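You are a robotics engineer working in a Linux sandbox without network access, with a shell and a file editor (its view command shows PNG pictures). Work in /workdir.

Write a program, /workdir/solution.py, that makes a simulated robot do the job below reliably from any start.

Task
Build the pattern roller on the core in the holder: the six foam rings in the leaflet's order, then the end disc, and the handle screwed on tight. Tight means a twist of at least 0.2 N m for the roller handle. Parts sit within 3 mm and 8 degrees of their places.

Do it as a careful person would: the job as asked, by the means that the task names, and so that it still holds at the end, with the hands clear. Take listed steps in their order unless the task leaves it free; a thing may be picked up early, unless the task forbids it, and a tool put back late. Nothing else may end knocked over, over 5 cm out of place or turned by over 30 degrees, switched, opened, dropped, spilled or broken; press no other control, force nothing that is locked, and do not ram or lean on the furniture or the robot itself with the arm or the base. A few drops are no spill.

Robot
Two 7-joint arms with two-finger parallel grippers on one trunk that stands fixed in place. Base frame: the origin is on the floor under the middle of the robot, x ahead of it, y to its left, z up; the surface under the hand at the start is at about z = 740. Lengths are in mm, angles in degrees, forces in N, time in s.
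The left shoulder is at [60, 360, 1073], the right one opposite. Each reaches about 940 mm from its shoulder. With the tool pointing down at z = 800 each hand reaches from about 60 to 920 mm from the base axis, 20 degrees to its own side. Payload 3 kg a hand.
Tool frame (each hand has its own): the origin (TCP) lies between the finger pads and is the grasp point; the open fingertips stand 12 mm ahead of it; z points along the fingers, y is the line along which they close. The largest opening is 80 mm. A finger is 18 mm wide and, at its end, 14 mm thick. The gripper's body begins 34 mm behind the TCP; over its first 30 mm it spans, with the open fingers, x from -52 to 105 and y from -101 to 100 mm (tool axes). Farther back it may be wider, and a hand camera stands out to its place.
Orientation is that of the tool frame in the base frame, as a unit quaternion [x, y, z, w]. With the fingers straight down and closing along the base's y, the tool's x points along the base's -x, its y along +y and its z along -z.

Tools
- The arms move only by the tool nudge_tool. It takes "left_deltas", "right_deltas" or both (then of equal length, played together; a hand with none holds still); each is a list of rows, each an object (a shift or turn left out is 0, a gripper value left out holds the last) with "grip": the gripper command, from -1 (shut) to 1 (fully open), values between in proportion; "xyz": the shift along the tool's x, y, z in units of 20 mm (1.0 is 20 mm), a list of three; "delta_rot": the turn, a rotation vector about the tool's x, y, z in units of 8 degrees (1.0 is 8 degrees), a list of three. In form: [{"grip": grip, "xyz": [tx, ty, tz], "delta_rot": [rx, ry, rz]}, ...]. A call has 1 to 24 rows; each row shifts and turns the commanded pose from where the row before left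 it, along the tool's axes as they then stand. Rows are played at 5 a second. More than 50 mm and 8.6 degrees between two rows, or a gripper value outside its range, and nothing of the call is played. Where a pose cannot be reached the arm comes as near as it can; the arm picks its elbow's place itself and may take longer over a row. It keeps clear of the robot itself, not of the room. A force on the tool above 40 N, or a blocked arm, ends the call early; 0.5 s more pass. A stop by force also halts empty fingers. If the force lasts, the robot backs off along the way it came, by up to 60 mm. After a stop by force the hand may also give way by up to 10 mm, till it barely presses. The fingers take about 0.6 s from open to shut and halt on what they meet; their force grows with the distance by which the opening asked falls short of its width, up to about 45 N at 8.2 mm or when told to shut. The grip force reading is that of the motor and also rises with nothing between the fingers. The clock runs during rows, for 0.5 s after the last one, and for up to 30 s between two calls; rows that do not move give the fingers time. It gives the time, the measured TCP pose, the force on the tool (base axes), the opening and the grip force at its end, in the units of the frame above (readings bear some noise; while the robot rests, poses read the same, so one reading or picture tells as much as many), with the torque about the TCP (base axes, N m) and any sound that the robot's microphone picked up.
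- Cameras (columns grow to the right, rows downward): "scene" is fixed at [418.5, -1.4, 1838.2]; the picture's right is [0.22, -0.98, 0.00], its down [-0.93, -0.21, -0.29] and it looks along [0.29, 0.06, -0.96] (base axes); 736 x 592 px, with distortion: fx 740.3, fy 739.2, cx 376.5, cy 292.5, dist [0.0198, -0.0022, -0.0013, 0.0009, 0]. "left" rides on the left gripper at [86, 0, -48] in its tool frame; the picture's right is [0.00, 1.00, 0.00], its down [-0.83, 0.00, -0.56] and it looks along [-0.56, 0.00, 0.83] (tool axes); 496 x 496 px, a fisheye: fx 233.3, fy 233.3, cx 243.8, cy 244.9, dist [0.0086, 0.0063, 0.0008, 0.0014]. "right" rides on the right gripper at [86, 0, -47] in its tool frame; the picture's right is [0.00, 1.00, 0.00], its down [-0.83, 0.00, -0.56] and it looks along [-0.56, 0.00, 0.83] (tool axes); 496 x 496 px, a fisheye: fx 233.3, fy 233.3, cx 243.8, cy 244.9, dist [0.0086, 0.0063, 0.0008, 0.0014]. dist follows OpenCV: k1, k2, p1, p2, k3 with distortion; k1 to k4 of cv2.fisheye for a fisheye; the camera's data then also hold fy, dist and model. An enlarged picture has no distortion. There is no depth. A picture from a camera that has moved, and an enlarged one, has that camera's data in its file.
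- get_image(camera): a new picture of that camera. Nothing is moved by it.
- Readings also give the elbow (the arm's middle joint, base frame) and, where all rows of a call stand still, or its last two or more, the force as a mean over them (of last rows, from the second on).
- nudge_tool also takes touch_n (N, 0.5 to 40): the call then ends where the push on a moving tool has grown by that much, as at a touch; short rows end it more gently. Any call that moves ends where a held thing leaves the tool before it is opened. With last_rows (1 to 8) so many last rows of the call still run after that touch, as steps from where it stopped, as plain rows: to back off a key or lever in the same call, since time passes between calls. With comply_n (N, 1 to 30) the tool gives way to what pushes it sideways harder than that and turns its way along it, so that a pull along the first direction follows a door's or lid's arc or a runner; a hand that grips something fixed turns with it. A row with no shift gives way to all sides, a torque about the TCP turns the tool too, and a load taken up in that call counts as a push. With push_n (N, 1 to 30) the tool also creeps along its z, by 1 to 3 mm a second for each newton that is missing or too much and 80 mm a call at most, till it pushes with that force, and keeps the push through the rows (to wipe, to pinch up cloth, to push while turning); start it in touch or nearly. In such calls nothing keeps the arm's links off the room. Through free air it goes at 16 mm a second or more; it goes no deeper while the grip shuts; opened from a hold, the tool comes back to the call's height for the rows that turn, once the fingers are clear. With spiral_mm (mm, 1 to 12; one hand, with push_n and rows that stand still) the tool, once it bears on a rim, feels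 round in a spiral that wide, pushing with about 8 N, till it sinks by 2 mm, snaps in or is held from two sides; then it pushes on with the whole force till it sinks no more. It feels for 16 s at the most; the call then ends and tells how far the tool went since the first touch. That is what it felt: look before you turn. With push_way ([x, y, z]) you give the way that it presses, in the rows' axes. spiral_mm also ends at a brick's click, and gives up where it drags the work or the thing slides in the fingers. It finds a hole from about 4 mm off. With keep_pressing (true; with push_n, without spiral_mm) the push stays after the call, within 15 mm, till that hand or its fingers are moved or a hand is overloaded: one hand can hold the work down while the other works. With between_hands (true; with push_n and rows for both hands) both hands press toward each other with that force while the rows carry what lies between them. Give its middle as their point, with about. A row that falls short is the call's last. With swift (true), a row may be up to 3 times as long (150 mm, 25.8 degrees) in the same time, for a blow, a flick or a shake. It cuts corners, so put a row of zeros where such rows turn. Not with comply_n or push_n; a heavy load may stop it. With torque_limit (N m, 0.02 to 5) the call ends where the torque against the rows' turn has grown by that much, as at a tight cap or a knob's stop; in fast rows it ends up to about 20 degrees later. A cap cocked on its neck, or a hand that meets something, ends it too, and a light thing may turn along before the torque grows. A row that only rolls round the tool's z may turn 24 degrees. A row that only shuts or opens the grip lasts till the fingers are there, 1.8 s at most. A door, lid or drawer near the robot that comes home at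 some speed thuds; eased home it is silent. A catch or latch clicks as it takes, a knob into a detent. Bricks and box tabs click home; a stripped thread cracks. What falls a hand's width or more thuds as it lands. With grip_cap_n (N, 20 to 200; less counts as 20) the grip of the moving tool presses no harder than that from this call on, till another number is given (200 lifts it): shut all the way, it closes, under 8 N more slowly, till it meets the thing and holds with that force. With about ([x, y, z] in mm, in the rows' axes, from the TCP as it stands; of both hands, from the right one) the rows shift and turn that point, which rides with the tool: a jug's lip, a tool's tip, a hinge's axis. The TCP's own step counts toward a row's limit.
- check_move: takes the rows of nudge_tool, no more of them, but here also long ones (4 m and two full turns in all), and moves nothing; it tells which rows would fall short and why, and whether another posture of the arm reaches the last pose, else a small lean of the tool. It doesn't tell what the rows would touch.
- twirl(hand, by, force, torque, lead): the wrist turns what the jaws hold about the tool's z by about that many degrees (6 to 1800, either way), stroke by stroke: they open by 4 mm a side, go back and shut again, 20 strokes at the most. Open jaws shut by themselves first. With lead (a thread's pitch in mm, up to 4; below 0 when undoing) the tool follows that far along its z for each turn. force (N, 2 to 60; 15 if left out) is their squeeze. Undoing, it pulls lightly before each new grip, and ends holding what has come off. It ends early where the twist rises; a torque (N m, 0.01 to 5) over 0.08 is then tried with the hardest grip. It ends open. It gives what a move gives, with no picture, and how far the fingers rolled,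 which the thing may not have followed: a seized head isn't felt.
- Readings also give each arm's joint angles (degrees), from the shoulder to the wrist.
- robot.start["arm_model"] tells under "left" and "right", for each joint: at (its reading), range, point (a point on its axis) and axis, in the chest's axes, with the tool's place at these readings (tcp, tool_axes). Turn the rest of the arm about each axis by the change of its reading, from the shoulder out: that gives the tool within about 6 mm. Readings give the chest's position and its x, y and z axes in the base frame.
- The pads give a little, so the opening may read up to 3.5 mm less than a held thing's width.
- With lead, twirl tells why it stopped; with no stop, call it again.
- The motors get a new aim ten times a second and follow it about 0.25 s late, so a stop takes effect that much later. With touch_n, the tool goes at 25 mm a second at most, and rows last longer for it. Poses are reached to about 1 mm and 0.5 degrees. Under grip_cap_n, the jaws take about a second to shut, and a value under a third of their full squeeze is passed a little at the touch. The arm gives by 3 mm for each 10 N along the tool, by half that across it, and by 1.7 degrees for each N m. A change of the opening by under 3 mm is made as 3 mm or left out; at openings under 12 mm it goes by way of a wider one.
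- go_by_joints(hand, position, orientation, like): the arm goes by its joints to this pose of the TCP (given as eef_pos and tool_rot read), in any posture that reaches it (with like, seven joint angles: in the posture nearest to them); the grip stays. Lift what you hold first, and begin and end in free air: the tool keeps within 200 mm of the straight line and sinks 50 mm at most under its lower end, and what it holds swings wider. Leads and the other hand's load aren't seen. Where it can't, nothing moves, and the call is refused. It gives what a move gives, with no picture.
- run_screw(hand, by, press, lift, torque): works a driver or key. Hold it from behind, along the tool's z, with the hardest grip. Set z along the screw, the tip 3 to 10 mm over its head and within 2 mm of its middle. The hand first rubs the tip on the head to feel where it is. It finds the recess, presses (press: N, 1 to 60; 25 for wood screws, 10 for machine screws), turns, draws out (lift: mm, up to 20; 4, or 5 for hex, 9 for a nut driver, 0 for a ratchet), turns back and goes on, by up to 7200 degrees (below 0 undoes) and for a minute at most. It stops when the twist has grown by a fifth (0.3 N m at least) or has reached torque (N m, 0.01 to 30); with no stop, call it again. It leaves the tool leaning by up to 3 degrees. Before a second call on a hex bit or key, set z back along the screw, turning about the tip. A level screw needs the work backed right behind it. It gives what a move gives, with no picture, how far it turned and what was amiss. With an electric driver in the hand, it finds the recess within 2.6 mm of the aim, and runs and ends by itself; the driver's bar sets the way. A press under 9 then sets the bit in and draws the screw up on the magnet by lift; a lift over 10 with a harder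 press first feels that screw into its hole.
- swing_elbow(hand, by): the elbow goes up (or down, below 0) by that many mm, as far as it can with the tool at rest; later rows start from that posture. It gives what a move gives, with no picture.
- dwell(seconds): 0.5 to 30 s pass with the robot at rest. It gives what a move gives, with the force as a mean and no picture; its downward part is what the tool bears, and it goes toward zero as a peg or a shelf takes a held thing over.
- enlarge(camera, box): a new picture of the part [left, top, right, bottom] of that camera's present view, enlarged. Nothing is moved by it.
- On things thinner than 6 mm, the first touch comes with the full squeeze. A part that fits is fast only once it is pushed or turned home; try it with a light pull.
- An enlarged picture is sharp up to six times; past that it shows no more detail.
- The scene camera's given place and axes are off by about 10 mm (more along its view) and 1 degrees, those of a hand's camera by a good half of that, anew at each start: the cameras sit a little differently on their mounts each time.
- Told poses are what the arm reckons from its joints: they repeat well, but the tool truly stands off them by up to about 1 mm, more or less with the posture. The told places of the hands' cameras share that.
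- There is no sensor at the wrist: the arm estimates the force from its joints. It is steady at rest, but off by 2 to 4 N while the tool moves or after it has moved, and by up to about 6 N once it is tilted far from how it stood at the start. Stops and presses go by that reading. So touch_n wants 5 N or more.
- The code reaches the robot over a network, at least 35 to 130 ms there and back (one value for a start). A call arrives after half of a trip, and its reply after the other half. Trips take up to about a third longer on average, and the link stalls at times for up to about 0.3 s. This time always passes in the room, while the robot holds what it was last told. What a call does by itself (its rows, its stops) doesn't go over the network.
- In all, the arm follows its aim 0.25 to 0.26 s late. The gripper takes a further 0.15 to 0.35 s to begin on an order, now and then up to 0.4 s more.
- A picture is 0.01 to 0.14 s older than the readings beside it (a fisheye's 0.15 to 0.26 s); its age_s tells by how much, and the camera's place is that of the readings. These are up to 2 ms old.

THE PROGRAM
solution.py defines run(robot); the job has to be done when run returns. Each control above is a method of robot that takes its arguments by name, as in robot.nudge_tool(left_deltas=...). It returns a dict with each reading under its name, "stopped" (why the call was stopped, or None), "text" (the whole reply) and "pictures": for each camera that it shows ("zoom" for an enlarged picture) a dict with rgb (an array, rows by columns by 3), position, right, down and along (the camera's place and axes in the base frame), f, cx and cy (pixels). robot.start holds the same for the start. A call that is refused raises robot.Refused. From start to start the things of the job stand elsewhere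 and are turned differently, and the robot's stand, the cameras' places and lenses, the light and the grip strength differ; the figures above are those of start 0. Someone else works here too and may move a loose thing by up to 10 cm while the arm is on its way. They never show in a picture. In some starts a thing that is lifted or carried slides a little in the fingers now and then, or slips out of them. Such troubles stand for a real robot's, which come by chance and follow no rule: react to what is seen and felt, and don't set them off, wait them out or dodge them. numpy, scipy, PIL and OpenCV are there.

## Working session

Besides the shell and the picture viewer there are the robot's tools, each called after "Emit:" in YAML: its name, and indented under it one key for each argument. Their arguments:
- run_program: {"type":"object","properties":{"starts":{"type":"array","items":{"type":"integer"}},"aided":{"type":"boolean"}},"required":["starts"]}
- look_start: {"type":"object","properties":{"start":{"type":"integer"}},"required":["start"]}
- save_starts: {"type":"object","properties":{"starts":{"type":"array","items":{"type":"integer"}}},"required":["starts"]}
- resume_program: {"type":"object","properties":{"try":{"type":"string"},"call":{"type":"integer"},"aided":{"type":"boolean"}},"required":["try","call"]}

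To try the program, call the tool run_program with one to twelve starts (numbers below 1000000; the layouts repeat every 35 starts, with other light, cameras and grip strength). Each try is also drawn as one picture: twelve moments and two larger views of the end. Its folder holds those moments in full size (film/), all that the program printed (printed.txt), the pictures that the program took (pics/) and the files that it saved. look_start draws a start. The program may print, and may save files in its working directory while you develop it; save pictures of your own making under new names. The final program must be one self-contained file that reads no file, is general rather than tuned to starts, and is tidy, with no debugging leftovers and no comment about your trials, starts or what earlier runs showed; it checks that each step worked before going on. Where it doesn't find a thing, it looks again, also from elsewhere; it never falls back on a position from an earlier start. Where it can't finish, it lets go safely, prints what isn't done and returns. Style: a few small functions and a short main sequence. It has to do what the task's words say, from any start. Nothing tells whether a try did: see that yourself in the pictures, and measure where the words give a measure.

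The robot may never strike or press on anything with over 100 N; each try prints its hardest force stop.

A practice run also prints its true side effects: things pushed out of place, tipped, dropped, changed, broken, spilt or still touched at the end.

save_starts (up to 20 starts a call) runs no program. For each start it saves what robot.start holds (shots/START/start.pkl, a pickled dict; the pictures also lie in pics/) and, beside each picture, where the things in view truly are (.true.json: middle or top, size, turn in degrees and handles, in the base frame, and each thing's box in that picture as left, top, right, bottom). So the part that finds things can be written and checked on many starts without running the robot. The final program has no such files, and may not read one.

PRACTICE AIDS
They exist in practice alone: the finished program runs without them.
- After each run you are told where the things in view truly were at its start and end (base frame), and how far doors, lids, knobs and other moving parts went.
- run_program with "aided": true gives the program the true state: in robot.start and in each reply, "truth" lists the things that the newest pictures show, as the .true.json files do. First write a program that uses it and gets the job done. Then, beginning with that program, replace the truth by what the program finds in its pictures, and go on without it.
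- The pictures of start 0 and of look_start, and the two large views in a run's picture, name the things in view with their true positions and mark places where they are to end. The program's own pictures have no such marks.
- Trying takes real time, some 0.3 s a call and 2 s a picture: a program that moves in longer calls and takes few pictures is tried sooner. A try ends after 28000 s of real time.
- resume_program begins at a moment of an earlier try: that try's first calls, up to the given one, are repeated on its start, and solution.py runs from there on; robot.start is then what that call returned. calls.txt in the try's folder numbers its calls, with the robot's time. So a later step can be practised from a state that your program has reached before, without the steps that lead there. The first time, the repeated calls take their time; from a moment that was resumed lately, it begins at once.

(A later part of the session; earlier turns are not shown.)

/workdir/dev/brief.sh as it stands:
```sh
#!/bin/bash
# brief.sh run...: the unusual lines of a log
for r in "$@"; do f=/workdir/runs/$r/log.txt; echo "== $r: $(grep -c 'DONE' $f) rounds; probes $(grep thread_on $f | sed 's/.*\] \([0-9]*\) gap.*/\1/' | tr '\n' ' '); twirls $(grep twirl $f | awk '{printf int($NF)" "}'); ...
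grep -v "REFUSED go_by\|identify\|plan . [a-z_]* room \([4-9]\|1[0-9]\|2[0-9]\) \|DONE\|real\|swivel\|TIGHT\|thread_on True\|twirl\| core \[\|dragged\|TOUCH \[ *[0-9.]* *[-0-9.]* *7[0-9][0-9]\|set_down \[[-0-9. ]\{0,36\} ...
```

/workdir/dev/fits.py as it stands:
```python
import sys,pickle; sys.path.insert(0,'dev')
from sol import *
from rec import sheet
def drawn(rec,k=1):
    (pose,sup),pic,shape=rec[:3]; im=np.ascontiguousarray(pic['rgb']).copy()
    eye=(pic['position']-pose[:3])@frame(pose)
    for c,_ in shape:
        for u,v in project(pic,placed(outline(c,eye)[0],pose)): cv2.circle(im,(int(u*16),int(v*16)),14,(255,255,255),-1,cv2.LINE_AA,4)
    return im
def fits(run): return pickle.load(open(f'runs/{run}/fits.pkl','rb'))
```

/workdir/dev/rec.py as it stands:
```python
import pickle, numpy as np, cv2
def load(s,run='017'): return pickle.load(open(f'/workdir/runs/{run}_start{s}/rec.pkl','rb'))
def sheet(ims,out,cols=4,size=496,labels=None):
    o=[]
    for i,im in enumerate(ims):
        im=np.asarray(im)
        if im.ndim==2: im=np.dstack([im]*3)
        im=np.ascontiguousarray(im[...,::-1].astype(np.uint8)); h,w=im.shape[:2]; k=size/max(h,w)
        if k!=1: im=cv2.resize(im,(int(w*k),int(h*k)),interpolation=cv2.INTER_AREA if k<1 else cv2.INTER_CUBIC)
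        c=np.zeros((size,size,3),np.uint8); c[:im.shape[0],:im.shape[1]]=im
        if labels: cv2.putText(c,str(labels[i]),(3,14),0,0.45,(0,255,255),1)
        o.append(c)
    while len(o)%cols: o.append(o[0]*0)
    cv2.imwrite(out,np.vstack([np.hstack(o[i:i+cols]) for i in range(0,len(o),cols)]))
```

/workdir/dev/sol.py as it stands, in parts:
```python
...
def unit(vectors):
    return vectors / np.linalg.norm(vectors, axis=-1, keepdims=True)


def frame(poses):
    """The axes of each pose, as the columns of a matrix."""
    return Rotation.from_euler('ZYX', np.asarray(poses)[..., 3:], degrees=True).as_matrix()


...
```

Emit:
run_program:
  starts: [130,165,127,105,111,116,117,134,131,120,121,110]
  aided: true

```text
start 130: the program ran to its end; ended at 1332 s after 573 calls; force stops 0; side effects: none; picture: runs/044_start130/film.png
truly, at the start (base frame, mm): dotted foam ring middle [673.0, -96.0, 749.0], turned 163.0 degrees; barred foam ring middle [725.0, 548.0, 749.0], turned -26.0 degrees; starred foam ring middle [545.0, 102.0, 749.0], turned 6.0 degrees; chequered foam ring middle [623.0, 482.0, 749.0], turned 108.0 degrees; speckled foam ring middle [732.0, 328.0, 749.0], turned -173.0 degrees; diamond foam ring middle [895.0, 145.0, 749.0], turned -30.0 degrees; end disc middle [602.0, 194.0, 745.0], turned -30.0 degrees; roller handle middle [509.0, 360.0, 753.0], turned 54.0 degrees
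truly, at the end (base frame, mm): dotted foam ring middle [710.0, 150.0, 837.0], turned 178.0 degrees; barred foam ring middle [710.0, 150.0, 855.0], turned -92.0 degrees; starred foam ring middle [710.0, 150.0, 873.0], turned -2.0 degrees; chequered foam ring middle [710.0, 150.0, 891.0], turned 88.0 degrees; speckled foam ring middle [710.0, 150.0, 909.0], turned 177.0 degrees; diamond foam ring middle [710.0, 150.0, 927.0], turned -3.0 degrees; end disc middle [710.0, 150.0, 941.0], turned -3.0 degrees; roller handle middle [710.0, 150.0, 981.0], turned -27.0 degrees

start 165: the program ran to its end; ended at 969 s after 465 calls; force stops 0; side effects: none; picture: runs/044_start165/film.png
truly, at the start (base frame, mm): dotted foam ring middle [673.0, -96.0, 749.0], turned 163.0 degrees; barred foam ring middle [725.0, 548.0, 749.0], turned -26.0 degrees; starred foam ring middle [545.0, 102.0, 749.0], turned 6.0 degrees; chequered foam ring middle [623.0, 482.0, 749.0], turned 108.0 degrees; speckled foam ring middle [732.0, 328.0, 749.0], turned -173.0 degrees; diamond foam ring middle [895.0, 146.0, 749.0], turned -30.0 degrees; end disc middle [602.0, 194.0, 745.0], turned -30.0 degrees; roller handle middle [509.0, 360.0, 753.0], turned 54.0 degrees; roller core middle [710.0, 150.0, 852.0], turned -90.0 degrees
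truly, at the end (base frame, mm): dotted foam ring middle [710.0, 150.0, 837.0], turned 179.0 degrees; barred foam ring middle [710.0, 150.0, 855.0], turned -91.0 degrees; starred foam ring middle [710.0, 150.0, 873.0], turned -1.0 degrees; chequered foam ring middle [710.0, 150.0, 891.0], turned 89.0 degrees; speckled foam ring middle [710.0, 150.0, 909.0], turned 179.0 degrees; diamond foam ring middle [710.0, 150.0, 927.0], turned -91.0 degrees; end disc middle [710.0, 150.0, 941.0], turned -1.0 degrees; roller handle middle [710.0, 150.0, 981.0], turned -33.0 degrees

start 127: the program ran to its end; ended at 819 s after 420 calls; force stops 0; side effects: none; picture: runs/044_start127/film.png
truly, at the start (base frame, mm): dotted foam ring middle [511.0, -47.0, 749.0], turned -131.0 degrees; barred foam ring middle [805.0, 210.0, 749.0], turned 137.0 degrees; starred foam ring middle [462.0, 150.0, 749.0], turned 143.0 degrees; chequered foam ring middle [610.0, 475.0, 749.0], turned 93.0 degrees; speckled foam ring middle [555.0, 166.0, 749.0], turned -134.0 degrees; diamond foam ring middle [696.0, 79.0, 749.0], turned 131.0 degrees; end disc middle [893.0, 142.0, 745.0], turned -107.0 degrees; roller handle middle [664.0, 359.0, 753.0], turned 95.0 degrees; roller core middle [660.0, 200.0, 852.0], turned -90.0 degrees
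truly, at the end (base frame, mm): dotted foam ring middle [660.0, 199.0, 837.0], turned -91.0 degrees; barred foam ring middle [660.0, 200.0, 855.0], turned 89.0 degrees; starred foam ring middle [660.0, 200.0, 873.0], turned 179.0 degrees; chequered foam ring middle [660.0, 200.0, 891.0], turned 89.0 degrees; speckled foam ring middle [660.0, 200.0, 909.0], turned -91.0 degrees; diamond foam ring middle [660.0, 200.0, 927.0], turned 89.0 degrees; end disc middle [660.0, 200.0, 941.0], turned -1.0 degrees; roller handle middle [660.0, 200.0, 981.0], turned -26.0 degrees; roller core middle [660.0, 200.0, 852.0], turned -91.0 degrees

start 105: the program ran to its end; ended at 927 s after 438 calls; force stops 0; side effects: none; picture: runs/044_start105/film.png
truly, at the start (base frame, mm): dotted foam ring middle [734.0, -202.0, 749.0], turned -44.0 degrees; barred foam ring middle [712.0, 278.0, 749.0], turned -137.0 degrees; starred foam ring middle [814.0, 186.0, 749.0], turned -151.0 degrees; chequered foam ring middle [732.0, 393.0, 749.0], turned 155.0 degrees; speckled foam ring middle [654.0, 165.0, 749.0], turned -80.0 degrees; diamond foam ring middle [853.0, 46.0, 749.0], turned 41.0 degrees; end disc middle [683.0, -111.0, 745.0], turned 142.0 degrees; roller handle middle [625.0, 51.0, 753.0], turned -120.0 degrees; roller core middle [710.0, 50.0, 852.0], turned -90.0 degrees
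truly, at the end (base frame, mm): dotted foam ring middle [710.0, 50.0, 837.0], turned 0.0 degrees; barred foam ring middle [710.0, 50.0, 855.0], turned 180.0 degrees; starred foam ring middle [710.0, 50.0, 873.0], turned 180.0 degrees; chequered foam ring middle [710.0, 50.0, 891.0], turned 180.0 degrees; speckled foam ring middle [710.0, 50.0, 909.0], turned 0.0 degrees; diamond foam ring middle [710.0, 50.0, 927.0], turned 89.0 degrees; end disc middle [710.0, 50.0, 941.0], turned 180.0 degrees; roller handle middle [710.0, 50.0, 981.0], turned 61.0 degrees

start 111: the program ran to its end; ended at 831 s after 412 calls; force stops 0; side effects: none; picture: runs/044_start111/film.png
truly, at the start (base frame, mm): dotted foam ring middle [719.0, 63.0, 749.0], turned 163.0 degrees; barred foam ring middle [721.0, -24.0, 749.0], turned 24.0 degrees; starred foam ring middle [570.0, -101.0, 749.0], turned -79.0 degrees; chequered foam ring middle [593.0, 403.0, 749.0], turned -66.0 degrees; speckled foam ring middle [576.0, 157.0, 749.0], turned 153.0 degrees; diamond foam ring middle [716.0, -123.0, 749.0], turned -6.0 degrees; end disc middle [818.0, 90.0, 745.0], turned -98.0 degrees; roller handle middle [768.0, 244.0, 753.0], turned 140.0 degrees; roller core middle [710.0, 150.0, 852.0], turned -90.0 degrees
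truly, at the end (base frame, mm): dotted foam ring middle [710.0, 150.0, 837.0], turned 90.0 degrees; barred foam ring middle [710.0, 150.0, 855.0], turned 90.0 degrees; starred foam ring middle [710.0, 150.0, 873.0], turned -90.0 degrees; chequered foam ring middle [710.0, 150.0, 891.0], turned 0.0 degrees; speckled foam ring middle [710.0, 150.0, 909.0], turned 180.0 degrees; diamond foam ring middle [710.0, 150.0, 927.0], turned 90.0 degrees; end disc middle [710.0, 150.0, 941.0], turned 179.0 degrees; roller handle middle [710.0, 150.0, 981.0], turned -33.0 degrees

start 116: the program ran to its end; ended at 1156 s after 546 calls; force stops 0; side effects: none; picture: runs/044_start116/film.png
truly, at the start (base frame, mm): dotted foam ring middle [522.0, -283.0, 749.0], turned 14.0 degrees; barred foam ring middle [814.0, -17.0, 749.0], turned -63.0 degrees; starred foam ring middle [678.0, -253.0, 749.0], turned -73.0 degrees; chequered foam ring middle [575.0, 138.0, 749.0], turned -13.0 degrees; speckled foam ring middle [719.0, 248.0, 749.0], turned 108.0 degrees; diamond foam ring middle [765.0, -179.0, 749.0], turned 99.0 degrees; end disc middle [619.0, -30.0, 745.0], turned 126.0 degrees; roller handle middle [521.0, -16.0, 753.0], turned 3.0 degrees; roller core middle [710.0, -50.0, 852.0], turned -90.0 degrees
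truly, at the end (base frame, mm): dotted foam ring middle [710.0, -50.0, 837.0], turned -3.0 degrees; barred foam ring middle [710.0, -50.0, 855.0], turned 177.0 degrees; starred foam ring middle [710.0, -50.0, 873.0], turned 87.0 degrees; chequered foam ring middle [710.0, -50.0, 891.0], turned -3.0 degrees; speckled foam ring middle [710.0, -50.0, 909.0], turned 87.0 degrees; diamond foam ring middle [710.0, -50.0, 927.0], turned 87.0 degrees; end disc middle [710.0, -50.0, 941.0], turned 87.0 degrees; roller handle middle [710.0, -50.0, 981.0], turned -57.0 degrees

start 117: the program ran to its end; ended at 1022 s after 569 calls; force stops 0; side effects: none; picture: runs/044_start117/film.png
truly, at the start (base frame, mm): dotted foam ring middle [518.0, -213.0, 749.0], turned -169.0 degrees; barred foam ring middle [667.0, 262.0, 749.0], turned 48.0 degrees; starred foam ring middle [782.0, 248.0, 749.0], turned -65.0 degrees; chequered foam ring middle [796.0, 81.0, 749.0], turned -92.0 degrees; speckled foam ring middle [570.0, 257.0, 749.0], turned -41.0 degrees; diamond foam ring middle [747.0, -186.0, 749.0], turned 101.0 degrees; end disc middle [598.0, 91.0, 745.0], turned 152.0 degrees; roller handle middle [680.0, 182.0, 753.0], turned 0.0 degrees; roller core middle [710.0, 100.0, 852.0], turned -90.0 degrees
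truly, at the end (base frame, mm): dotted foam ring middle [710.0, 100.0, 837.0], turned 1.0 degrees; barred foam ring middle [710.0, 100.0, 855.0], turned 91.0 degrees; starred foam ring middle [710.0, 100.0, 873.0], turned -89.0 degrees; chequered foam ring middle [710.0, 100.0, 891.0], turned -89.0 degrees; speckled foam ring middle [710.0, 100.0, 909.0], turned 0.0 degrees; diamond foam ring middle [710.0, 100.0, 927.0], turned -91.0 degrees; end disc middle [710.0, 100.0, 941.0], turned -180.0 degrees; roller handle middle [710.0, 100.0, 981.0], turned -26.0 degrees

start 134: the program ran to its end; ended at 241 s after 156 calls; force stops 0; side effects: none; picture: runs/044_start134/film.png
truly, at the start (base frame, mm): dotted foam ring middle [742.0, -41.0, 749.0], turned 121.0 degrees; barred foam ring middle [862.0, 311.0, 749.0], turned -15.0 degrees; starred foam ring middle [789.0, -172.0, 749.0], turned 177.0 degrees; chequered foam ring middle [684.0, 82.0, 749.0], turned -76.0 degrees; speckled foam ring middle [736.0, 336.0, 749.0], turned 145.0 degrees; diamond foam ring middle [840.0, 13.0, 749.0], turned 1.0 degrees; end disc middle [530.0, -80.0, 745.0], turned 133.0 degrees; roller handle middle [837.0, 211.0, 753.0], turned 11.0 degrees; roller core middle [760.0, 50.0, 852.0], turned -90.0 degrees
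truly, at the end (base frame, mm): dotted foam ring middle [742.0, -41.0, 749.0], turned 121.0 degrees; barred foam ring middle [862.0, 311.0, 749.0], turned -15.0 degrees; starred foam ring middle [789.0, -172.0, 749.0], turned 177.0 degrees; chequered foam ring middle [684.0, 82.0, 749.0], turned -76.0 degrees; speckled foam ring middle [736.0, 336.0, 749.0], turned 145.0 degrees; diamond foam ring middle [840.0, 13.0, 749.0], turned 1.0 degrees; end disc middle [530.0, -80.0, 745.0], turned 133.0 degrees; roller handle middle [837.0, 211.0, 753.0], turned 11.0 degrees
Stopped: the core was not found. Not done: putting on the red ring, putting on the orange ring, putting on the yellow ring, putting on the green ring, putting on the blue ring, putting on the purple ring, putting on the end disc, putting on the handle, tightening the handle.

start 131: the program ran to its end; ended at 791 s after 383 calls; force stops 0; side effects: none; picture: runs/044_start131/film.png
truly, at the start (base frame, mm): dotted foam ring middle [702.0, -43.0, 749.0], turned 155.0 degrees; barred foam ring middle [867.0, -19.0, 749.0], turned -73.0 degrees; starred foam ring middle [790.0, 142.0, 749.0], turned 45.0 degrees; chequered foam ring middle [728.0, 268.0, 749.0], turned -148.0 degrees; speckled foam ring middle [577.0, 107.0, 749.0], turned 71.0 degrees; diamond foam ring middle [611.0, -262.0, 749.0], turned 14.0 degrees; end disc middle [672.0, -179.0, 745.0], turned -9.0 degrees; roller handle middle [821.0, -100.0, 753.0], turned 177.0 degrees; roller core middle [710.0, 50.0, 852.0], turned -90.0 degrees
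truly, at the end (base frame, mm): dotted foam ring middle [710.0, 50.0, 837.0], turned 87.0 degrees; barred foam ring middle [710.0, 50.0, 855.0], turned -93.0 degrees; starred foam ring middle [710.0, 50.0, 873.0], turned -3.0 degrees; chequered foam ring middle [710.0, 50.0, 891.0], turned 177.0 degrees; speckled foam ring middle [710.0, 50.0, 909.0], turned 87.0 degrees; diamond foam ring middle [710.0, 50.0, 927.0], turned 177.0 degrees; end disc middle [710.0, 50.0, 941.0], turned -4.0 degrees; roller handle middle [710.0, 50.0, 981.0], turned -31.0 degrees

start 120: the program ran to its end; ended at 824 s after 405 calls; force stops 0; side effects: none; picture: runs/044_start120/film.png
truly, at the start (base frame, mm): dotted foam ring middle [792.0, -106.0, 749.0], turned 42.0 degrees; barred foam ring middle [748.0, 283.0, 749.0], turned -84.0 degrees; starred foam ring middle [519.0, -206.0, 749.0], turned 162.0 degrees; chequered foam ring middle [833.0, 229.0, 749.0], turned 124.0 degrees; speckled foam ring middle [537.0, 128.0, 749.0], turned -123.0 degrees; diamond foam ring middle [800.0, 96.0, 749.0], turned 87.0 degrees; end disc middle [668.0, -160.0, 745.0], turned -97.0 degrees; roller handle middle [662.0, 203.0, 753.0], turned -86.0 degrees; roller core middle [710.0, 50.0, 852.0], turned -90.0 degrees
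truly, at the end (base frame, mm): dotted foam ring middle [710.0, 50.0, 837.0], turned -3.0 degrees; barred foam ring middle [710.0, 50.0, 855.0], turned -93.0 degrees; starred foam ring middle [710.0, 50.0, 873.0], turned 87.0 degrees; chequered foam ring middle [710.0, 50.0, 891.0], turned 177.0 degrees; speckled foam ring middle [710.0, 50.0, 909.0], turned -93.0 degrees; diamond foam ring middle [710.0, 50.0, 927.0], turned -93.0 degrees; end disc middle [710.0, 50.0, 941.0], turned -93.0 degrees; roller handle middle [710.0, 50.0, 981.0], turned -31.0 degrees

start 121: the program ran to its end; ended at 834 s after 402 calls; force stops 0; side effects: none; picture: runs/044_start121/film.png
truly, at the start (base frame, mm): dotted foam ring middle [890.0, -254.0, 749.0], turned -51.0 degrees; barred foam ring middle [704.0, -198.0, 749.0], turned 164.0 degrees; starred foam ring middle [493.0, -23.0, 749.0], turned 175.0 degrees; chequered foam ring middle [727.0, -51.0, 749.0], turned -92.0 degrees; speckled foam ring middle [678.0, 221.0, 749.0], turned -134.0 degrees; diamond foam ring middle [438.0, -285.0, 749.0], turned 169.0 degrees; end disc middle [564.0, -277.0, 745.0], turned 40.0 degrees; roller handle middle [576.0, 83.0, 753.0], turned 106.0 degrees; roller core middle [660.0, -100.0, 852.0], turned -90.0 degrees; pattern roller leaflet middle [967.0, 125.0, 873.0], turned -85.0 degrees
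truly, at the end (base frame, mm): dotted foam ring middle [660.0, -100.0, 837.0], turned -90.0 degrees; barred foam ring middle [660.0, -100.0, 855.0], turned 89.0 degrees; starred foam ring middle [660.0, -100.0, 873.0], turned 179.0 degrees; chequered foam ring middle [660.0, -100.0, 891.0], turned -91.0 degrees; speckled foam ring middle [660.0, -100.0, 909.0], turned 179.0 degrees; diamond foam ring middle [660.0, -100.0, 927.0], turned 179.0 degrees; end disc middle [660.0, -100.0, 941.0], turned 89.0 degrees; roller handle middle [660.0, -100.0, 981.0], turned -25.0 degrees

start 110: the program ran to its end; ended at 790 s after 391 calls; force stops 0; side effects: none; picture: runs/044_start110/film.png
truly, at the start (base frame, mm): dotted foam ring middle [694.0, -15.0, 749.0], turned 84.0 degrees; barred foam ring middle [747.0, 139.0, 749.0], turned 173.0 degrees; starred foam ring middle [600.0, -18.0, 749.0], turned -90.0 degrees; chequered foam ring middle [569.0, 154.0, 749.0], turned -131.0 degrees; speckled foam ring middle [533.0, 252.0, 749.0], turned -88.0 degrees; diamond foam ring middle [629.0, -125.0, 749.0], turned -151.0 degrees; end disc middle [771.0, -112.0, 745.0], turned 111.0 degrees; roller handle middle [830.0, 178.0, 753.0], turned -69.0 degrees; roller core middle [660.0, 100.0, 852.0], turned -90.0 degrees
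truly, at the end (base frame, mm): dotted foam ring middle [660.0, 100.0, 837.0], turned 0.0 degrees; barred foam ring middle [660.0, 100.0, 855.0], turned 180.0 degrees; starred foam ring middle [660.0, 100.0, 873.0], turned -90.0 degrees; chequered foam ring middle [660.0, 100.0, 891.0], turned -90.0 degrees; speckled foam ring middle [660.0, 100.0, 909.0], turned -90.0 degrees; diamond foam ring middle [660.0, 100.0, 927.0], turned 179.0 degrees; end disc middle [660.0, 100.0, 941.0], turned 89.0 degrees; roller handle middle [660.0, 100.0, 981.0], turned -22.0 degrees
```

```bash
cd /workdir; cp dev/sol.py dev/sol_v8.py; N=14 dev/brief.sh $(ls runs | grep ^044)
```

```text
== 044_start105: 14 rounds; probes 1 1 1 1 1 1 1 3 ; twirls 1130 312 2 ; 2 drags; 0 refused; core err [1.6 0.2 1.9];  927 real 776 s
 426 approach FAILED purple ring
 500 approach FAILED purple ring
== 044_start110: 11 rounds; probes 1 1 1 1 1 6 1 5 ; twirls 1120 332 8 ; 0 drags; 0 refused; core err [ 0.3 2.1 -0.1];  790 real 648 s
 351 ODD close purple ring [597.9 -83.3 766. 0. 0. ] sup 0.65 err [ -7.1 -10.3 17. -24. ]
== 044_start111: 12 rounds; probes 1 4 1 1 1 5 1 5 ; twirls 1120 364 1 ; 1 drags; 0 refused; core err [-2.1 -0.5 -0. ];  831 real 683 s
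== 044_start116: 16 rounds; probes 2 1 1 4 11 3 4 2 ; twirls 980 466 44 ; 2 drags; 0 refused; core err [ 0.7 1.3 -0.5]; 1156 real 927 s
 224 nudge_tool left {} -> the held thing left the tool [ 813. -1.3 1079.6] F [-0.5 0.6 0.4] 
 304 approach FAILED orange ring
 373 approach FAILED orange ring
 563 set_down [-1.5 0.2 0.4 -0.3 -0. -0.4] gap 52.2
== 044_start117: 15 rounds; probes 1 4 1 1 1 4 4 1 ; twirls 1130 370 42 ; 1 drags; 0 refused; core err [ 1.3 -1.5 -0.6]; 1022 real 782 s
 298 nudge_tool right {} -> the held thing left the tool [ 793.4 1.6 1031. ] F [-0.1 0.2 2. ] 
 307 ODD far green ring [793.1 -0.5 766. 0. 0. ] sup 0.65 err [ 0.1 -2.5 -1. -39. ]
 317 ODD far green ring [794.2 -1. 766. 0. 0. ] sup 0.65 err [ 1.2 -3. -1. -39. ]
 328 ODD far green ring [792.2 2.4 766. 0. 0. ] sup 0.65 err [ -0.8 0.4 -1. -39. ]
 328 ODD far green ring [794.5 1.6 766. 0. 0. ] sup 0.65 err [ 1.5 -0.4 -1. -39. ]
 344 ODD far green ring [795.4 -2.2 766. 0. 0. ] sup 0.65 err [ 2.4 -4.2 -1. -39. ]
 344 ODD far green ring [794.6 -6.8 766. 0. 0. ] sup 0.65 err [ 1.6 -8.8 -1. -39. ]
 371 approach FAILED green ring
 379 ODD far green ring [793.4 -0.9 766. 0. 0. ] sup 0.65 err [ 0.4 -2.9 -1. -39. ]
 389 ODD far green ring [794.1 -1.8 766. 0. 0. ] sup 0.60 err [ 1.1 -3.8 -1. -39. ]
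 401 ODD far green ring [792. 2.3 766. 0. 0. ] sup 0.65 err [ -1. 0.3 -1. -39. ]
 401 ODD far green ring [794.9 1.8 766. 0. 0. ] sup 0.65 err [ 1.9 -0.2 -1. -39. ]
 416 ODD far green ring [795.3 -2.2 766. 0. 0. ] sup 0.65 err [ 2.3 -4.2 -1. -39. ]
 416 ODD far green ring [794.8 -7.2 766. 0. 0. ] sup 0.65 err [ 1.8 -9.2 -1. -39. ]
== 044_start120: 12 rounds; probes 1 1 1 5 1 7 1 1 ; twirls 1130 364 1 ; 1 drags; 0 refused; core err [ 0.1 -0.6 -0.1];  824 real 679 s
== 044_start121: 12 rounds; probes 2 1 1 1 1 1 4 2 ; twirls 980 492 37 ; 1 drags; 0 refused; core err [-1.1 0.8 0.4];  834 real 674 s
== 044_start127: 13 rounds; probes 1 1 1 1 1 1 4 1 ; twirls 1110 364 2 ; 1 drags; 1 refused; core err [ 0.4 0.6 -0. ];  819 real 690 s
 165 set_down [ 0.2 -0.4 -0.7 0. 0.3 -0. ] gap 52.2
 458 approach FAILED end disc
== 044_start130: 19 rounds; probes 1 1 1 1 1 1 1 1 ; twirls 1120 364 44 ; 3 drags; 0 refused; core err [ 0.6 0.4 -0.2]; 1332 real 1080 s
 335 plan l drag room -3 pick [850, 149, 763, 85, 28, -8] put [797, 150, 763, 55, 28, -8]
 361 plan l drag room -3 pick [852, 147, 763, 85, 28, -8] put [799, 149, 763, 55, 28, -8]
 407 ODD close purple ring [843.7 126.9 766. 0. 0. ] sup 0.65 err [ 0.7 -1.1 17. -42. ]
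 457 ODD close purple ring [844.4 127.4 766. 0. 0. ] sup 0.65 err [ 1.4 -0.6 17. -42. ]
 457 approach FAILED purple ring
 496 ODD close purple ring [843.9 128.2 766. 0. 0. ] sup 0.65 err [ 0.9 0.2 17. -42. ]
 540 ODD close purple ring [844.6 127.6 766. 0. 0. ] sup 0.65 err [ 1.6 -0.4 17. -42. ]
 540 approach FAILED purple ring
 580 ODD close purple ring [843.9 126.5 766. 0. 0. ] sup 0.65 err [ 0.9 -1.5 17. -42. ]
 628 ODD close purple ring [844.4 127.5 766. 0. 0. ] sup 0.65 err [ 1.4 -0.5 17. -42. ]
 628 approach FAILED purple ring
 668 ODD close purple ring [844.1 128.1 766. 0. 0. ] sup 0.65 err [ 1.1 0.1 17. -42. ]
 715 ODD close purple ring [844.4 127.5 766. 0. 0. ] sup 0.65 err [ 1.4 -0.5 17. -42. ]
 715 approach FAILED purple ring
== 044_start131: 11 rounds; probes 4 1 1 1 1 1 4 1 ; twirls 1130 370 43 ; 1 drags; 0 refused; core err [ 1.1 0.4 -0.8];  791 real 621 s
 322 ODD far blue ring [1190.3 238. 766. 0. 0. ] sup 0.65 err [613.3 131. 17. 19. ]
== 044_start134: 0 rounds; probes ; twirls ; 0 drags; 0 refused; core ;  241 real 177 s
== 044_start165: 15 rounds; probes 1 1 1 1 1 1 1 1 ; twirls 1120 364 2 ; 2 drags; 0 refused; core err [ 0.7 -0.6 0.4];  969 real 799 s
 136 plan l put_on_core room 3 pick [726, 548, 755, 70, 20, 0] put [712, 150, 933, 6, 20, 0]
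 159 go_by_joints left -> the held thing left the tool [ 745.6 286. 1073.1] F [ 2.6 -10.5 -3. ] 
 373 plan l drag room -5 pick [850, 153, 763, 80, 24, -8] put [799, 134, 763, 50, 24, -8]
 399 plan l drag room -5 pick [853, 151, 763, 80, 24, -8] put [802, 132, 763, 50, 24, -8]
 445 ODD close purple ring [845.8 105.1 766. 0. 0. ] sup 0.65 err [ 2.8 -1.9 17. -35. ]
```

```bash
cd /workdir; cat runs/044_start134/log.txt | cut -c1-200; cat > tmp/t15.py <<'E'
import sys; sys.path.insert(0,'dev')
from fits import *
np.set_printoptions(suppress=True,precision=1,linewidth=200)
F=fits('044_start134')
for i,f in enumerate(F): print(i,'%.0f'%f[7],f[5],len(f[2][0][0]),f[3][:4],'->',f[0][0][:4],'%.2f'%f[0][1])
E
python3 tmp/t15.py | head -60; cat dev/rec.py | grep -n "def sheet" -A12
```

```text
 241 swivel range ('left', array([-3.,  4.])) ('right', array([-3.,  5.]))
 241 real 177 s
0 1 calibrate 12 [ 509.1  206.8 1112.5    0. ] -> [ 511.9  205.6 1106.5    3.1] 0.96
1 2 calibrate 12 [ 632.9 -276.7 1128.7    0. ] -> [ 627.3 -278.3 1134.6   -0.5] 1.00
2 12 <genexpr> 8 [738.  18. 740. -60.] -> [733.7  21.4 740.   -2.9] 0.68
3 12 <genexpr> 8 [738.  18. 740.   0.] -> [733.7  21.4 740.   -2.8] 0.68
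4 12 <genexpr> 8 [738.  18. 740.  60.] -> [733.8  21.5 740.   -2.4] 0.68
5 23 measure_core 8 [733.7  21.4 740.   -2.9] -> [728.4  18.7 740.   -9.6] 0.12
6 23 <genexpr> 8 [728.4  18.7 740.   -9.6] -> [721.2  16.6 740.   -9.6] 0.15
7 23 <genexpr> 8 [728.4  18.7 740.   -9.6] -> [760.6  39.9 740.   -9.6] 0.65
8 31 measure_core 8 [733.7  21.4 740.   -2.9] -> [757.5  38.8 740.   -2.8] 0.85
9 31 <genexpr> 8 [757.5  38.8 740.   -2.8] -> [759.1  46.3 740.   -2.8] 0.68
10 31 <genexpr> 8 [757.5  38.8 740.   -2.8] -> [760.   46.  740.   -2.8] 0.68
11 39 measure_core 8 [733.7  21.4 740.   -2.9] -> [754.6  53.5 740.   -2.9] 0.65
12 39 <genexpr> 8 [754.6  53.5 740.   -2.9] -> [746.8  48.1 740.   -2.9] 0.17
13 39 <genexpr> 8 [754.6  53.5 740.   -2.9] -> [746.7  48.2 740.   -2.9] 0.17
14 47 measure_core 8 [733.7  21.4 740.   -2.9] -> [732.5  -2.6 740.   -4.4] 0.20
15 47 <genexpr> 8 [732.5  -2.6 740.   -4.4] -> [728.7   0.1 740.   -4.4] 0.03
16 47 <genexpr> 8 [732.5  -2.6 740.   -4.4] -> [778.  -32.3 740.   -4.4] 0.55
17 64 <genexpr> 8 [746.  14. 740. -60.] -> [734.1  35.7 740.   -2.5] 0.72
18 64 <genexpr> 8 [746.  14. 740.   0.] -> [734.   35.7 740.   -2.6] 0.72
19 64 <genexpr> 8 [746.  14. 740.  60.] -> [734.   35.7 740.   -2.6] 0.72
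20 83 measure_core 8 [734.1  35.7 740.   -2.5] -> [770.7  42.5 740.   -2.7] 0.75
21 83 <genexpr> 8 [770.7  42.5 740.   -2.7] -> [762.5  44.8 740.   -2.7] 0.70
22 83 <genexpr> 8 [770.7  42.5 740.   -2.7] -> [760.9  42.8 740.   -2.7] 0.68
23 92 measure_core 8 [734.1  35.7 740.   -2.5] -> [756.9  38.9 740.   -2.8] 0.85
24 92 <genexpr> 8 [756.9  38.9 740.   -2.8] -> [758.6  46.5 740.   -2.8] 0.78
25 92 <genexpr> 8 [756.9  38.9 740.   -2.8] -> [759.2  46.3 740.   -2.8] 0.70
26 100 measure_core 8 [734.1  35.7 740.   -2.5] -> [753.9  52.4 740.   -2.8] 0.78
27 100 <genexpr> 8 [753.9  52.4 740.   -2.8] -> [748.   51.3 740.   -2.8] 0.20
28 100 <genexpr> 8 [753.9  52.4 740.   -2.8] -> [760.2  47.1 740.   -2.8] 0.45
29 108 measure_core 8 [734.1  35.7 740.   -2.5] -> [732.5  -2.7 740.   -7.6] 0.15
30 108 <genexpr> 8 [732.5  -2.7 740.   -7.6] -> [734.6  -3.6 740.   -7.6] 0.07
31 108 <genexpr> 8 [732.5  -2.7 740.   -7.6] -> [742.1   0.4 740.   -7.6] 0.07
32 125 <genexpr> 8 [726.  30. 740. -60.] -> [752.3  13.3 740.  -70.5] 0.23
33 125 <genexpr> 8 [726.  30. 740.   0.] -> [753.5  13.  740.   -2.8] 0.68
34 125 <genexpr> 8 [726.  30. 740.  60.] -> [737.9  29.7 740.   86.8] 0.33
35 146 measure_core 8 [753.5  13.  740.   -2.8] -> [770.5  16.6 740.   -3.3] 0.45
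36 146 <genexpr> 8 [770.5  16.6 740.   -3.3] -> [764.4  46.4 740.   -3.3] 0.75
37 146 <genexpr> 8 [770.5  16.6 740.   -3.3] -> [764.5  46.7 740.   -3.3] 0.75
38 154 measure_core 8 [753.5  13.  740.   -2.8] -> [757.8  40.  740.   -3. ] 0.88
39 154 <genexpr> 8 [757.8  40.  740.   -3. ] -> [757.3  37.1 740.   -3. ] 0.12
40 154 <genexpr> 8 [757.8  40.  740.   -3. ] -> [762.1  47.5 740.   -3. ] 0.70
41 162 measure_core 8 [753.5  13.  740.   -2.8] -> [753.5  23.5 740.   -2.7] 0.42
42 162 <genexpr> 8 [753.5  23.5 740.   -2.7] -> [752.8  27.4 740.   -2.7] 0.15
43 162 <genexpr> 8 [753.5  23.5 740.   -2.7] -> [768.6  21.9 740.   -2.7] 0.42
44 170 measure_core 8 [753.5  13.  740.   -2.8] -> [763.5  -3.3 740.   -6.4] 0.40
45 170 <genexpr> 8 [763.5  -3.3 740.   -6.4] -> [768.1  -4.3 740.   -6.4] 0.05
46 170 <genexpr> 8 [763.5  -3.3 740.   -6.4] -> [749.5  -8.5 740.   -6.4] 0.03
47 187 <genexpr> 8 [742. -18. 740. -60.] -> [758.  -13.5 740.   -0.3] 0.47
48 187 <genexpr> 8 [742. -18. 740.   0.] -> [758.  -13.5 740.   -0.4] 0.47
49 187 <genexpr> 8 [742. -18. 740.  60.] -> [758.  -13.5 740.   -0.3] 0.47
50 207 measure_core 8 [758.  -13.5 740.   -0.3] -> [759.9 -14.5 740.   -2.8] 0.33
51 207 <genexpr> 8 [759.9 -14.5 740.   -2.8] -> [750.5 -32.5 740.   -2.8] 0.33
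52 207 <genexpr> 8 [759.9 -14.5 740.   -2.8] -> [750.5 -32.5 740.   -2.8] 0.33
53 215 measure_core 8 [758.  -13.5 740.   -0.3] -> [758.5  -3.4 740.   -1.9] 0.45
54 215 <genexpr> 8 [758.5  -3.4 740.   -1.9] -> [768.3  -1.8 740.   -1.9] 0.05
55 215 <genexpr> 8 [758.5  -3.4 740.   -1.9] -> [766.2 -15.5 740.   -1.9] 0.15
56 224 measure_core 8 [758.  -13.5 740.   -0.3] -> [759.3 -12.1 740.   -1.8] 0.38
57 224 <genexpr> 8 [759.3 -12.1 740.   -1.8] -> [760.9  -9.4 740.   -1.8] 0.05
58 224 <genexpr> 8 [759.3 -12.1 740.   -1.8] -> [760.4  45.4 740.   -1.8] 0.82
59 232 measure_core 8 [758.  -13.5 740.   -0.3] -> [760.2  -9.7 740.   -2.8] 0.42
3:def sheet(ims,out,cols=4,size=496,labels=None):
4-    o=[]
5-    for i,im in enumerate(ims):
6-        im=np.asarray(im)
7-        if im.ndim==2: im=np.dstack([im]*3)
8-        im=np.ascontiguousarray(im[...,::-1].astype(np.uint8)); h,w=im.shape[:2]; k=size/max(h,w)
9-        if k!=1: im=cv2.resize(im,(int(w*k),int(h*k)),interpolation=cv2.INTER_AREA if k<1 else cv2.INTER_CUBIC)
10-        c=np.zeros((size,size,3),np.uint8); c[:im.shape[0],:im.shape[1]]=im
11-        if labels: cv2.putText(c,str(labels[i]),(3,14),0,0.45,(0,255,255),1)
12-        o.append(c)
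13-    while len(o)%cols: o.append(o[0]*0)
14-    cv2.imwrite(out,np.vstack([np.hstack(o[i:i+cols]) for i in range(0,len(o),cols)]))
```

```bash
cd /workdir; cat > tmp/t15.py <<'E'
import sys; sys.path.insert(0,'dev')
from fits import *
F=fits('044_start134'); idx=[0,2,17,33,47,5,8,20]
sheet([drawn(F[i]) for i in idx],'tmp/a.png',4,380,labels=idx)
E
python3 tmp/t15.py
```

```text
(no output)
```

View /workdir/tmp/a.png

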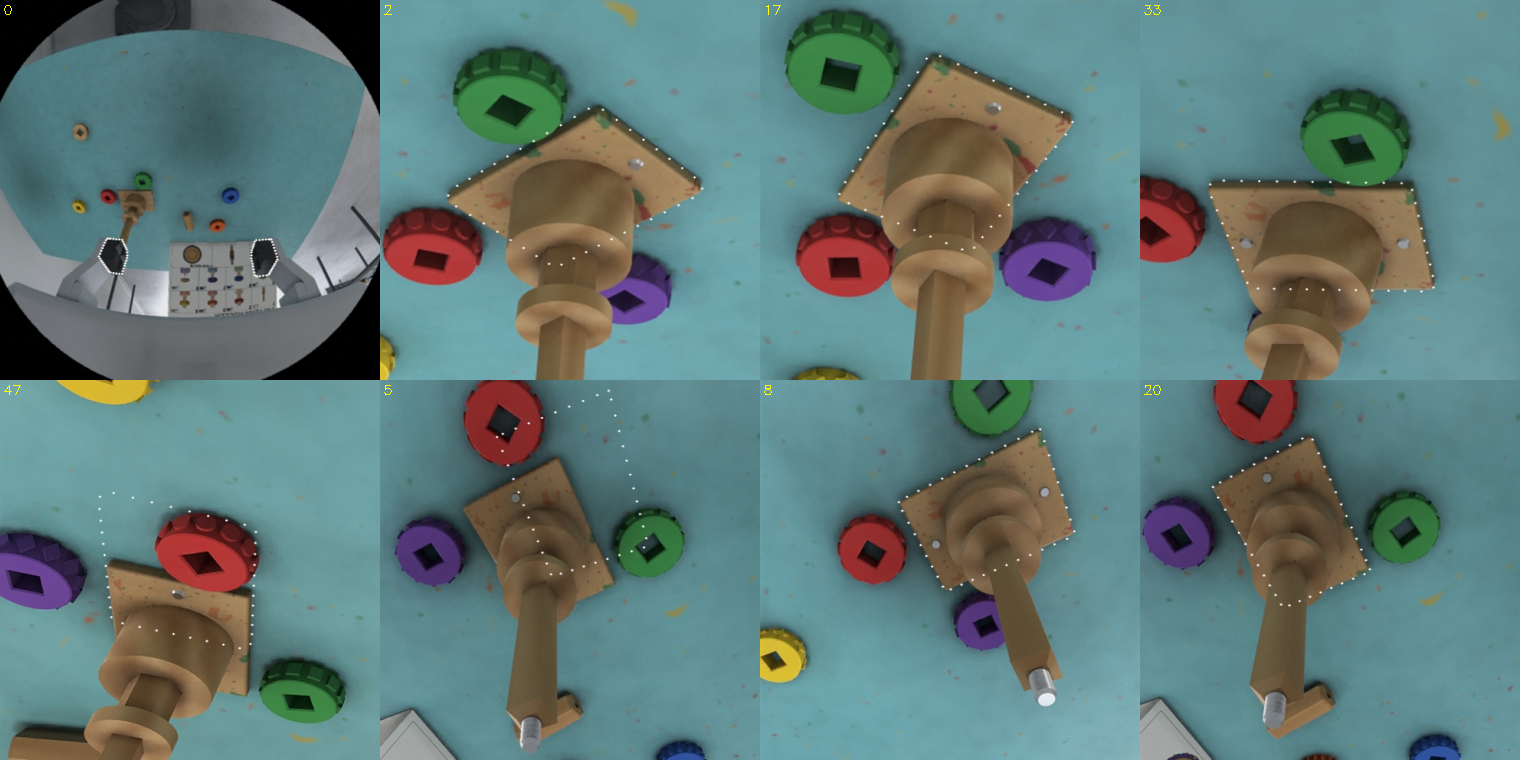

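```bash
cd /workdir; cat > tmp/t16.py <<'E'
import sys,glob; sys.path.insert(0,'dev')
from fits import *
np.set_printoptions(suppress=True,precision=1,linewidth=200)
out=[]
for run in sorted(glob.glob('runs/04[04]_*')+glob.glob('runs/035_*')):
    try: F=fits(run[5:])
    except Exception: continue
    row=[]
    for f in F[:2]:
        (seen,sup),pic,_,pose=f[:4]; R=frame(pose); d=unit(pic['position']-pose[:3])@R; w=np.cross(d,[0,1,0])
        rv=Rotation.from_matrix(frame(seen).T@R).as_rotvec(degrees=True); out.append([rv@d,rv@w,rv[1],*((seen-pose)[:3]@R)]); row.append(np.array(out[-1]))
    aims=[(f[0][0]-f[3])[[0,1,3]] for f in F if f[5]=='aim_camera']
    print(run[5:],*row,*aims)
print(np.std(out,0),np.mean(out,0))
E
python3 tmp/t16.py
```

```text
035_start11 [-0.4  2.6 -0.   2.5  3.8  1.3] [-0.3  0.2  0.   2.   2.2  0.5] [-16.6  -6.9  -1.9] [-9.  -4.5 -0.1]
035_start17 [ 0.4 -0.2  0.  -2.4 -0.9 -1. ] [-0.8 -0.2  0.   4.7 -2.6 -7.8] [ 5.3 -3.2  1.1] [ 6.9  8.5 -0.6]
035_start18 [-0.3  0.1  0.   1.2 -4.8  3.8] [ 0.1  0.9 -0.  -8.2 -2.4  7. ] [-5.3 -1.8 -0.5] [-4.1 -5.3  0.6]
035_start21 [-0.4  0.3  0.   1.   4.  -5.1] [-0.7 -0.   0.  -0.3  0.2 -1.1] [-2.9  1.4  0.1] [ 1.5  3.3 -0.8]
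035_start29 [-0.1  0.9 -0.  -3.6  2.9 -0.5] [-0.   0.8 -0.  -1.9  5.7 -2.4] [  2.  -11.2  -0.4] [ 8.6 -5.4 -1. ]
035_start32 [ 0.1  0.4 -0.  -0.5  2.5 -2.9] [ 0.1  0.4 -0.  -1.5 -2.   4.6] [-1.9 -6.  -0.2] [3.1 4.7 0.6]
035_start34 [-0.7 -0.1  0.   0.   1.9  0.4] [-0.5  0.3  0.  -6.  -0.8 -5. ] [ 1.  -4.1  0.5] [ 6.3 -4.2 -0.9]
035_start4 [-0.1  0.7 -0.  -3.3  6.   3.6] [-0.   0.4 -0.   0.6 -0.  -3.3] [-2.1 -1.   0.6] [ 3.8 -3.3 -0.6]
035_start60 [-0.2  0.2  0.   1.4  0.4 -3.9] [-0.4 -1.5 -0.   1.6 -4.  -2.4] [ 2.  -5.  -0.1] [-4.3 15.4 -0.4]
035_start9 [-0.2 -0.2 -0.  -2.6  3.2  0.2] [-0.3 -0.3 -0.   0.4  3.9 -1. ] [-6.8  3.9 -0.6] [-1.8 -3.7 -1.1]
040_start2 [-0.1  0.2 -0.  -2.6  3.3 -0.4] [ 0.2  0.3 -0.  -6.6 -0.5  3.1] [-4.9  2.6  0.3] [ 0.9 -2.3 -1.5]
040_start21 [-0.4  0.3  0.   1.   4.  -5.1] [-0.7  0.   0.  -0.1  0.2 -1.1] [-3.4  1.6  0. ] [ 1.6  3.1 -0.6]
040_start25 [ 0.4  0.9 -0.  -6.3  0.5 -1.4] [ 0.2  0.3 -0.  -1.6 -1.7 -2.2] [ 4.7 -8.2  0.1] [-0.4 -5.5 -0.7]
040_start8 [ 0.  -0.1 -0.   5.5  2.  -8.9] [ -0.1   1.   -0.  -11.1   1.3   4.8] [1.2 3.6 0.6] [ 5.2 -2.4 -0.7]
044_start105 [-0.5 -2.  -0.   3.8  2.5  0.1] [-0.   0.2 -0.  -2.6  0.5 -2.7] [13.9  8.8  0.6] [ 0.9 -6.8 -2.9]
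044_start110 [ 0.3 -0.2  0.   5.3  2.7 -5.7] [-0.2 -0.3 -0.  -3.7 -4.8  6. ] [ 8.2 -7.3  0.3] [ 7.4  2.3 -1.3]
044_start111 [ 0.6  0.6 -0.  -5.4  5.8  2.7] [-0.1  0.4 -0.  10.5  0.4 -9.5] [ 4.4 -4.4  0.5] [ 4.6  0.6 -1. ]
044_start116 [ 0.7  0.5 -0.   4.8  2.2 -4.9] [ 0.3  0.7 -0.   5.2  3.2 -8. ] [-4.1 -3.7  0.1] [13.6  5.9  0.8]
044_start117 [ 0.5  0.5 -0.   4.  -2.5 -4.7] [-0.5  0.9  0.  -9.   0.9  0.5] [-1.3 -5.   0.4] [  7.1 -11.2  -1.1]
044_start120 [ 0.6 -0.2  0.  -7.9  5.7  6.2] [ 0.4  0.8 -0.  -3.7  6.7  3. ] [ 1.6 -3.6  0.3] [ 3.3 -5.2 -0.8]
044_start121 [  0.3   0.4  -0.  -14.8  -2.5   3.1] [-0.2 -0.5 -0.  -0.2  6.2  1.4] [-4.6 -2.9  0. ] [ 2.7  2.5 -0.4]
044_start127 [ 0.2  0.5 -0.  -3.8 -0.   2.9] [ 0.3  0.2 -0.  -7.1  3.8  3.9] [ 5.2 -8.1 -1. ] [ 3.3 -2.3 -2.1]
044_start130 [-0.2  0.6 -0.   8.5  1.8 -4.9] [ 0.6  0.6 -0.  -0.8 -4.8  7.7] [-5.3 -2.1 -0.5] [ 8.9 -1.7 -0.6]
044_start131 [ 0.3  1.  -0.  -0.7  3.5 -4.4] [-0.6  0.7  0.   0.3  7.1  4. ] [-4.  -6.6  0.6] [ 4.  -6.7 -0.4]
044_start134 [ 0.9  4.  -0.1  2.8 -1.2 -6. ] [ 0.1 -0.5 -0.  -5.6 -1.6  5.9]
044_start165 [ 0.2 -0.5 -0.  -0.1  4.6  6.9] [-0.3 -0.5 -0.  -1.2 -1.3 -6.1] [ 0.7  1.5 -0. ] [-3.2 -3.  -1.3]
[0.4 0.8 0.  4.8 3.1 4.4] [-0.   0.3 -0.  -1.1  1.3 -0.6]
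```

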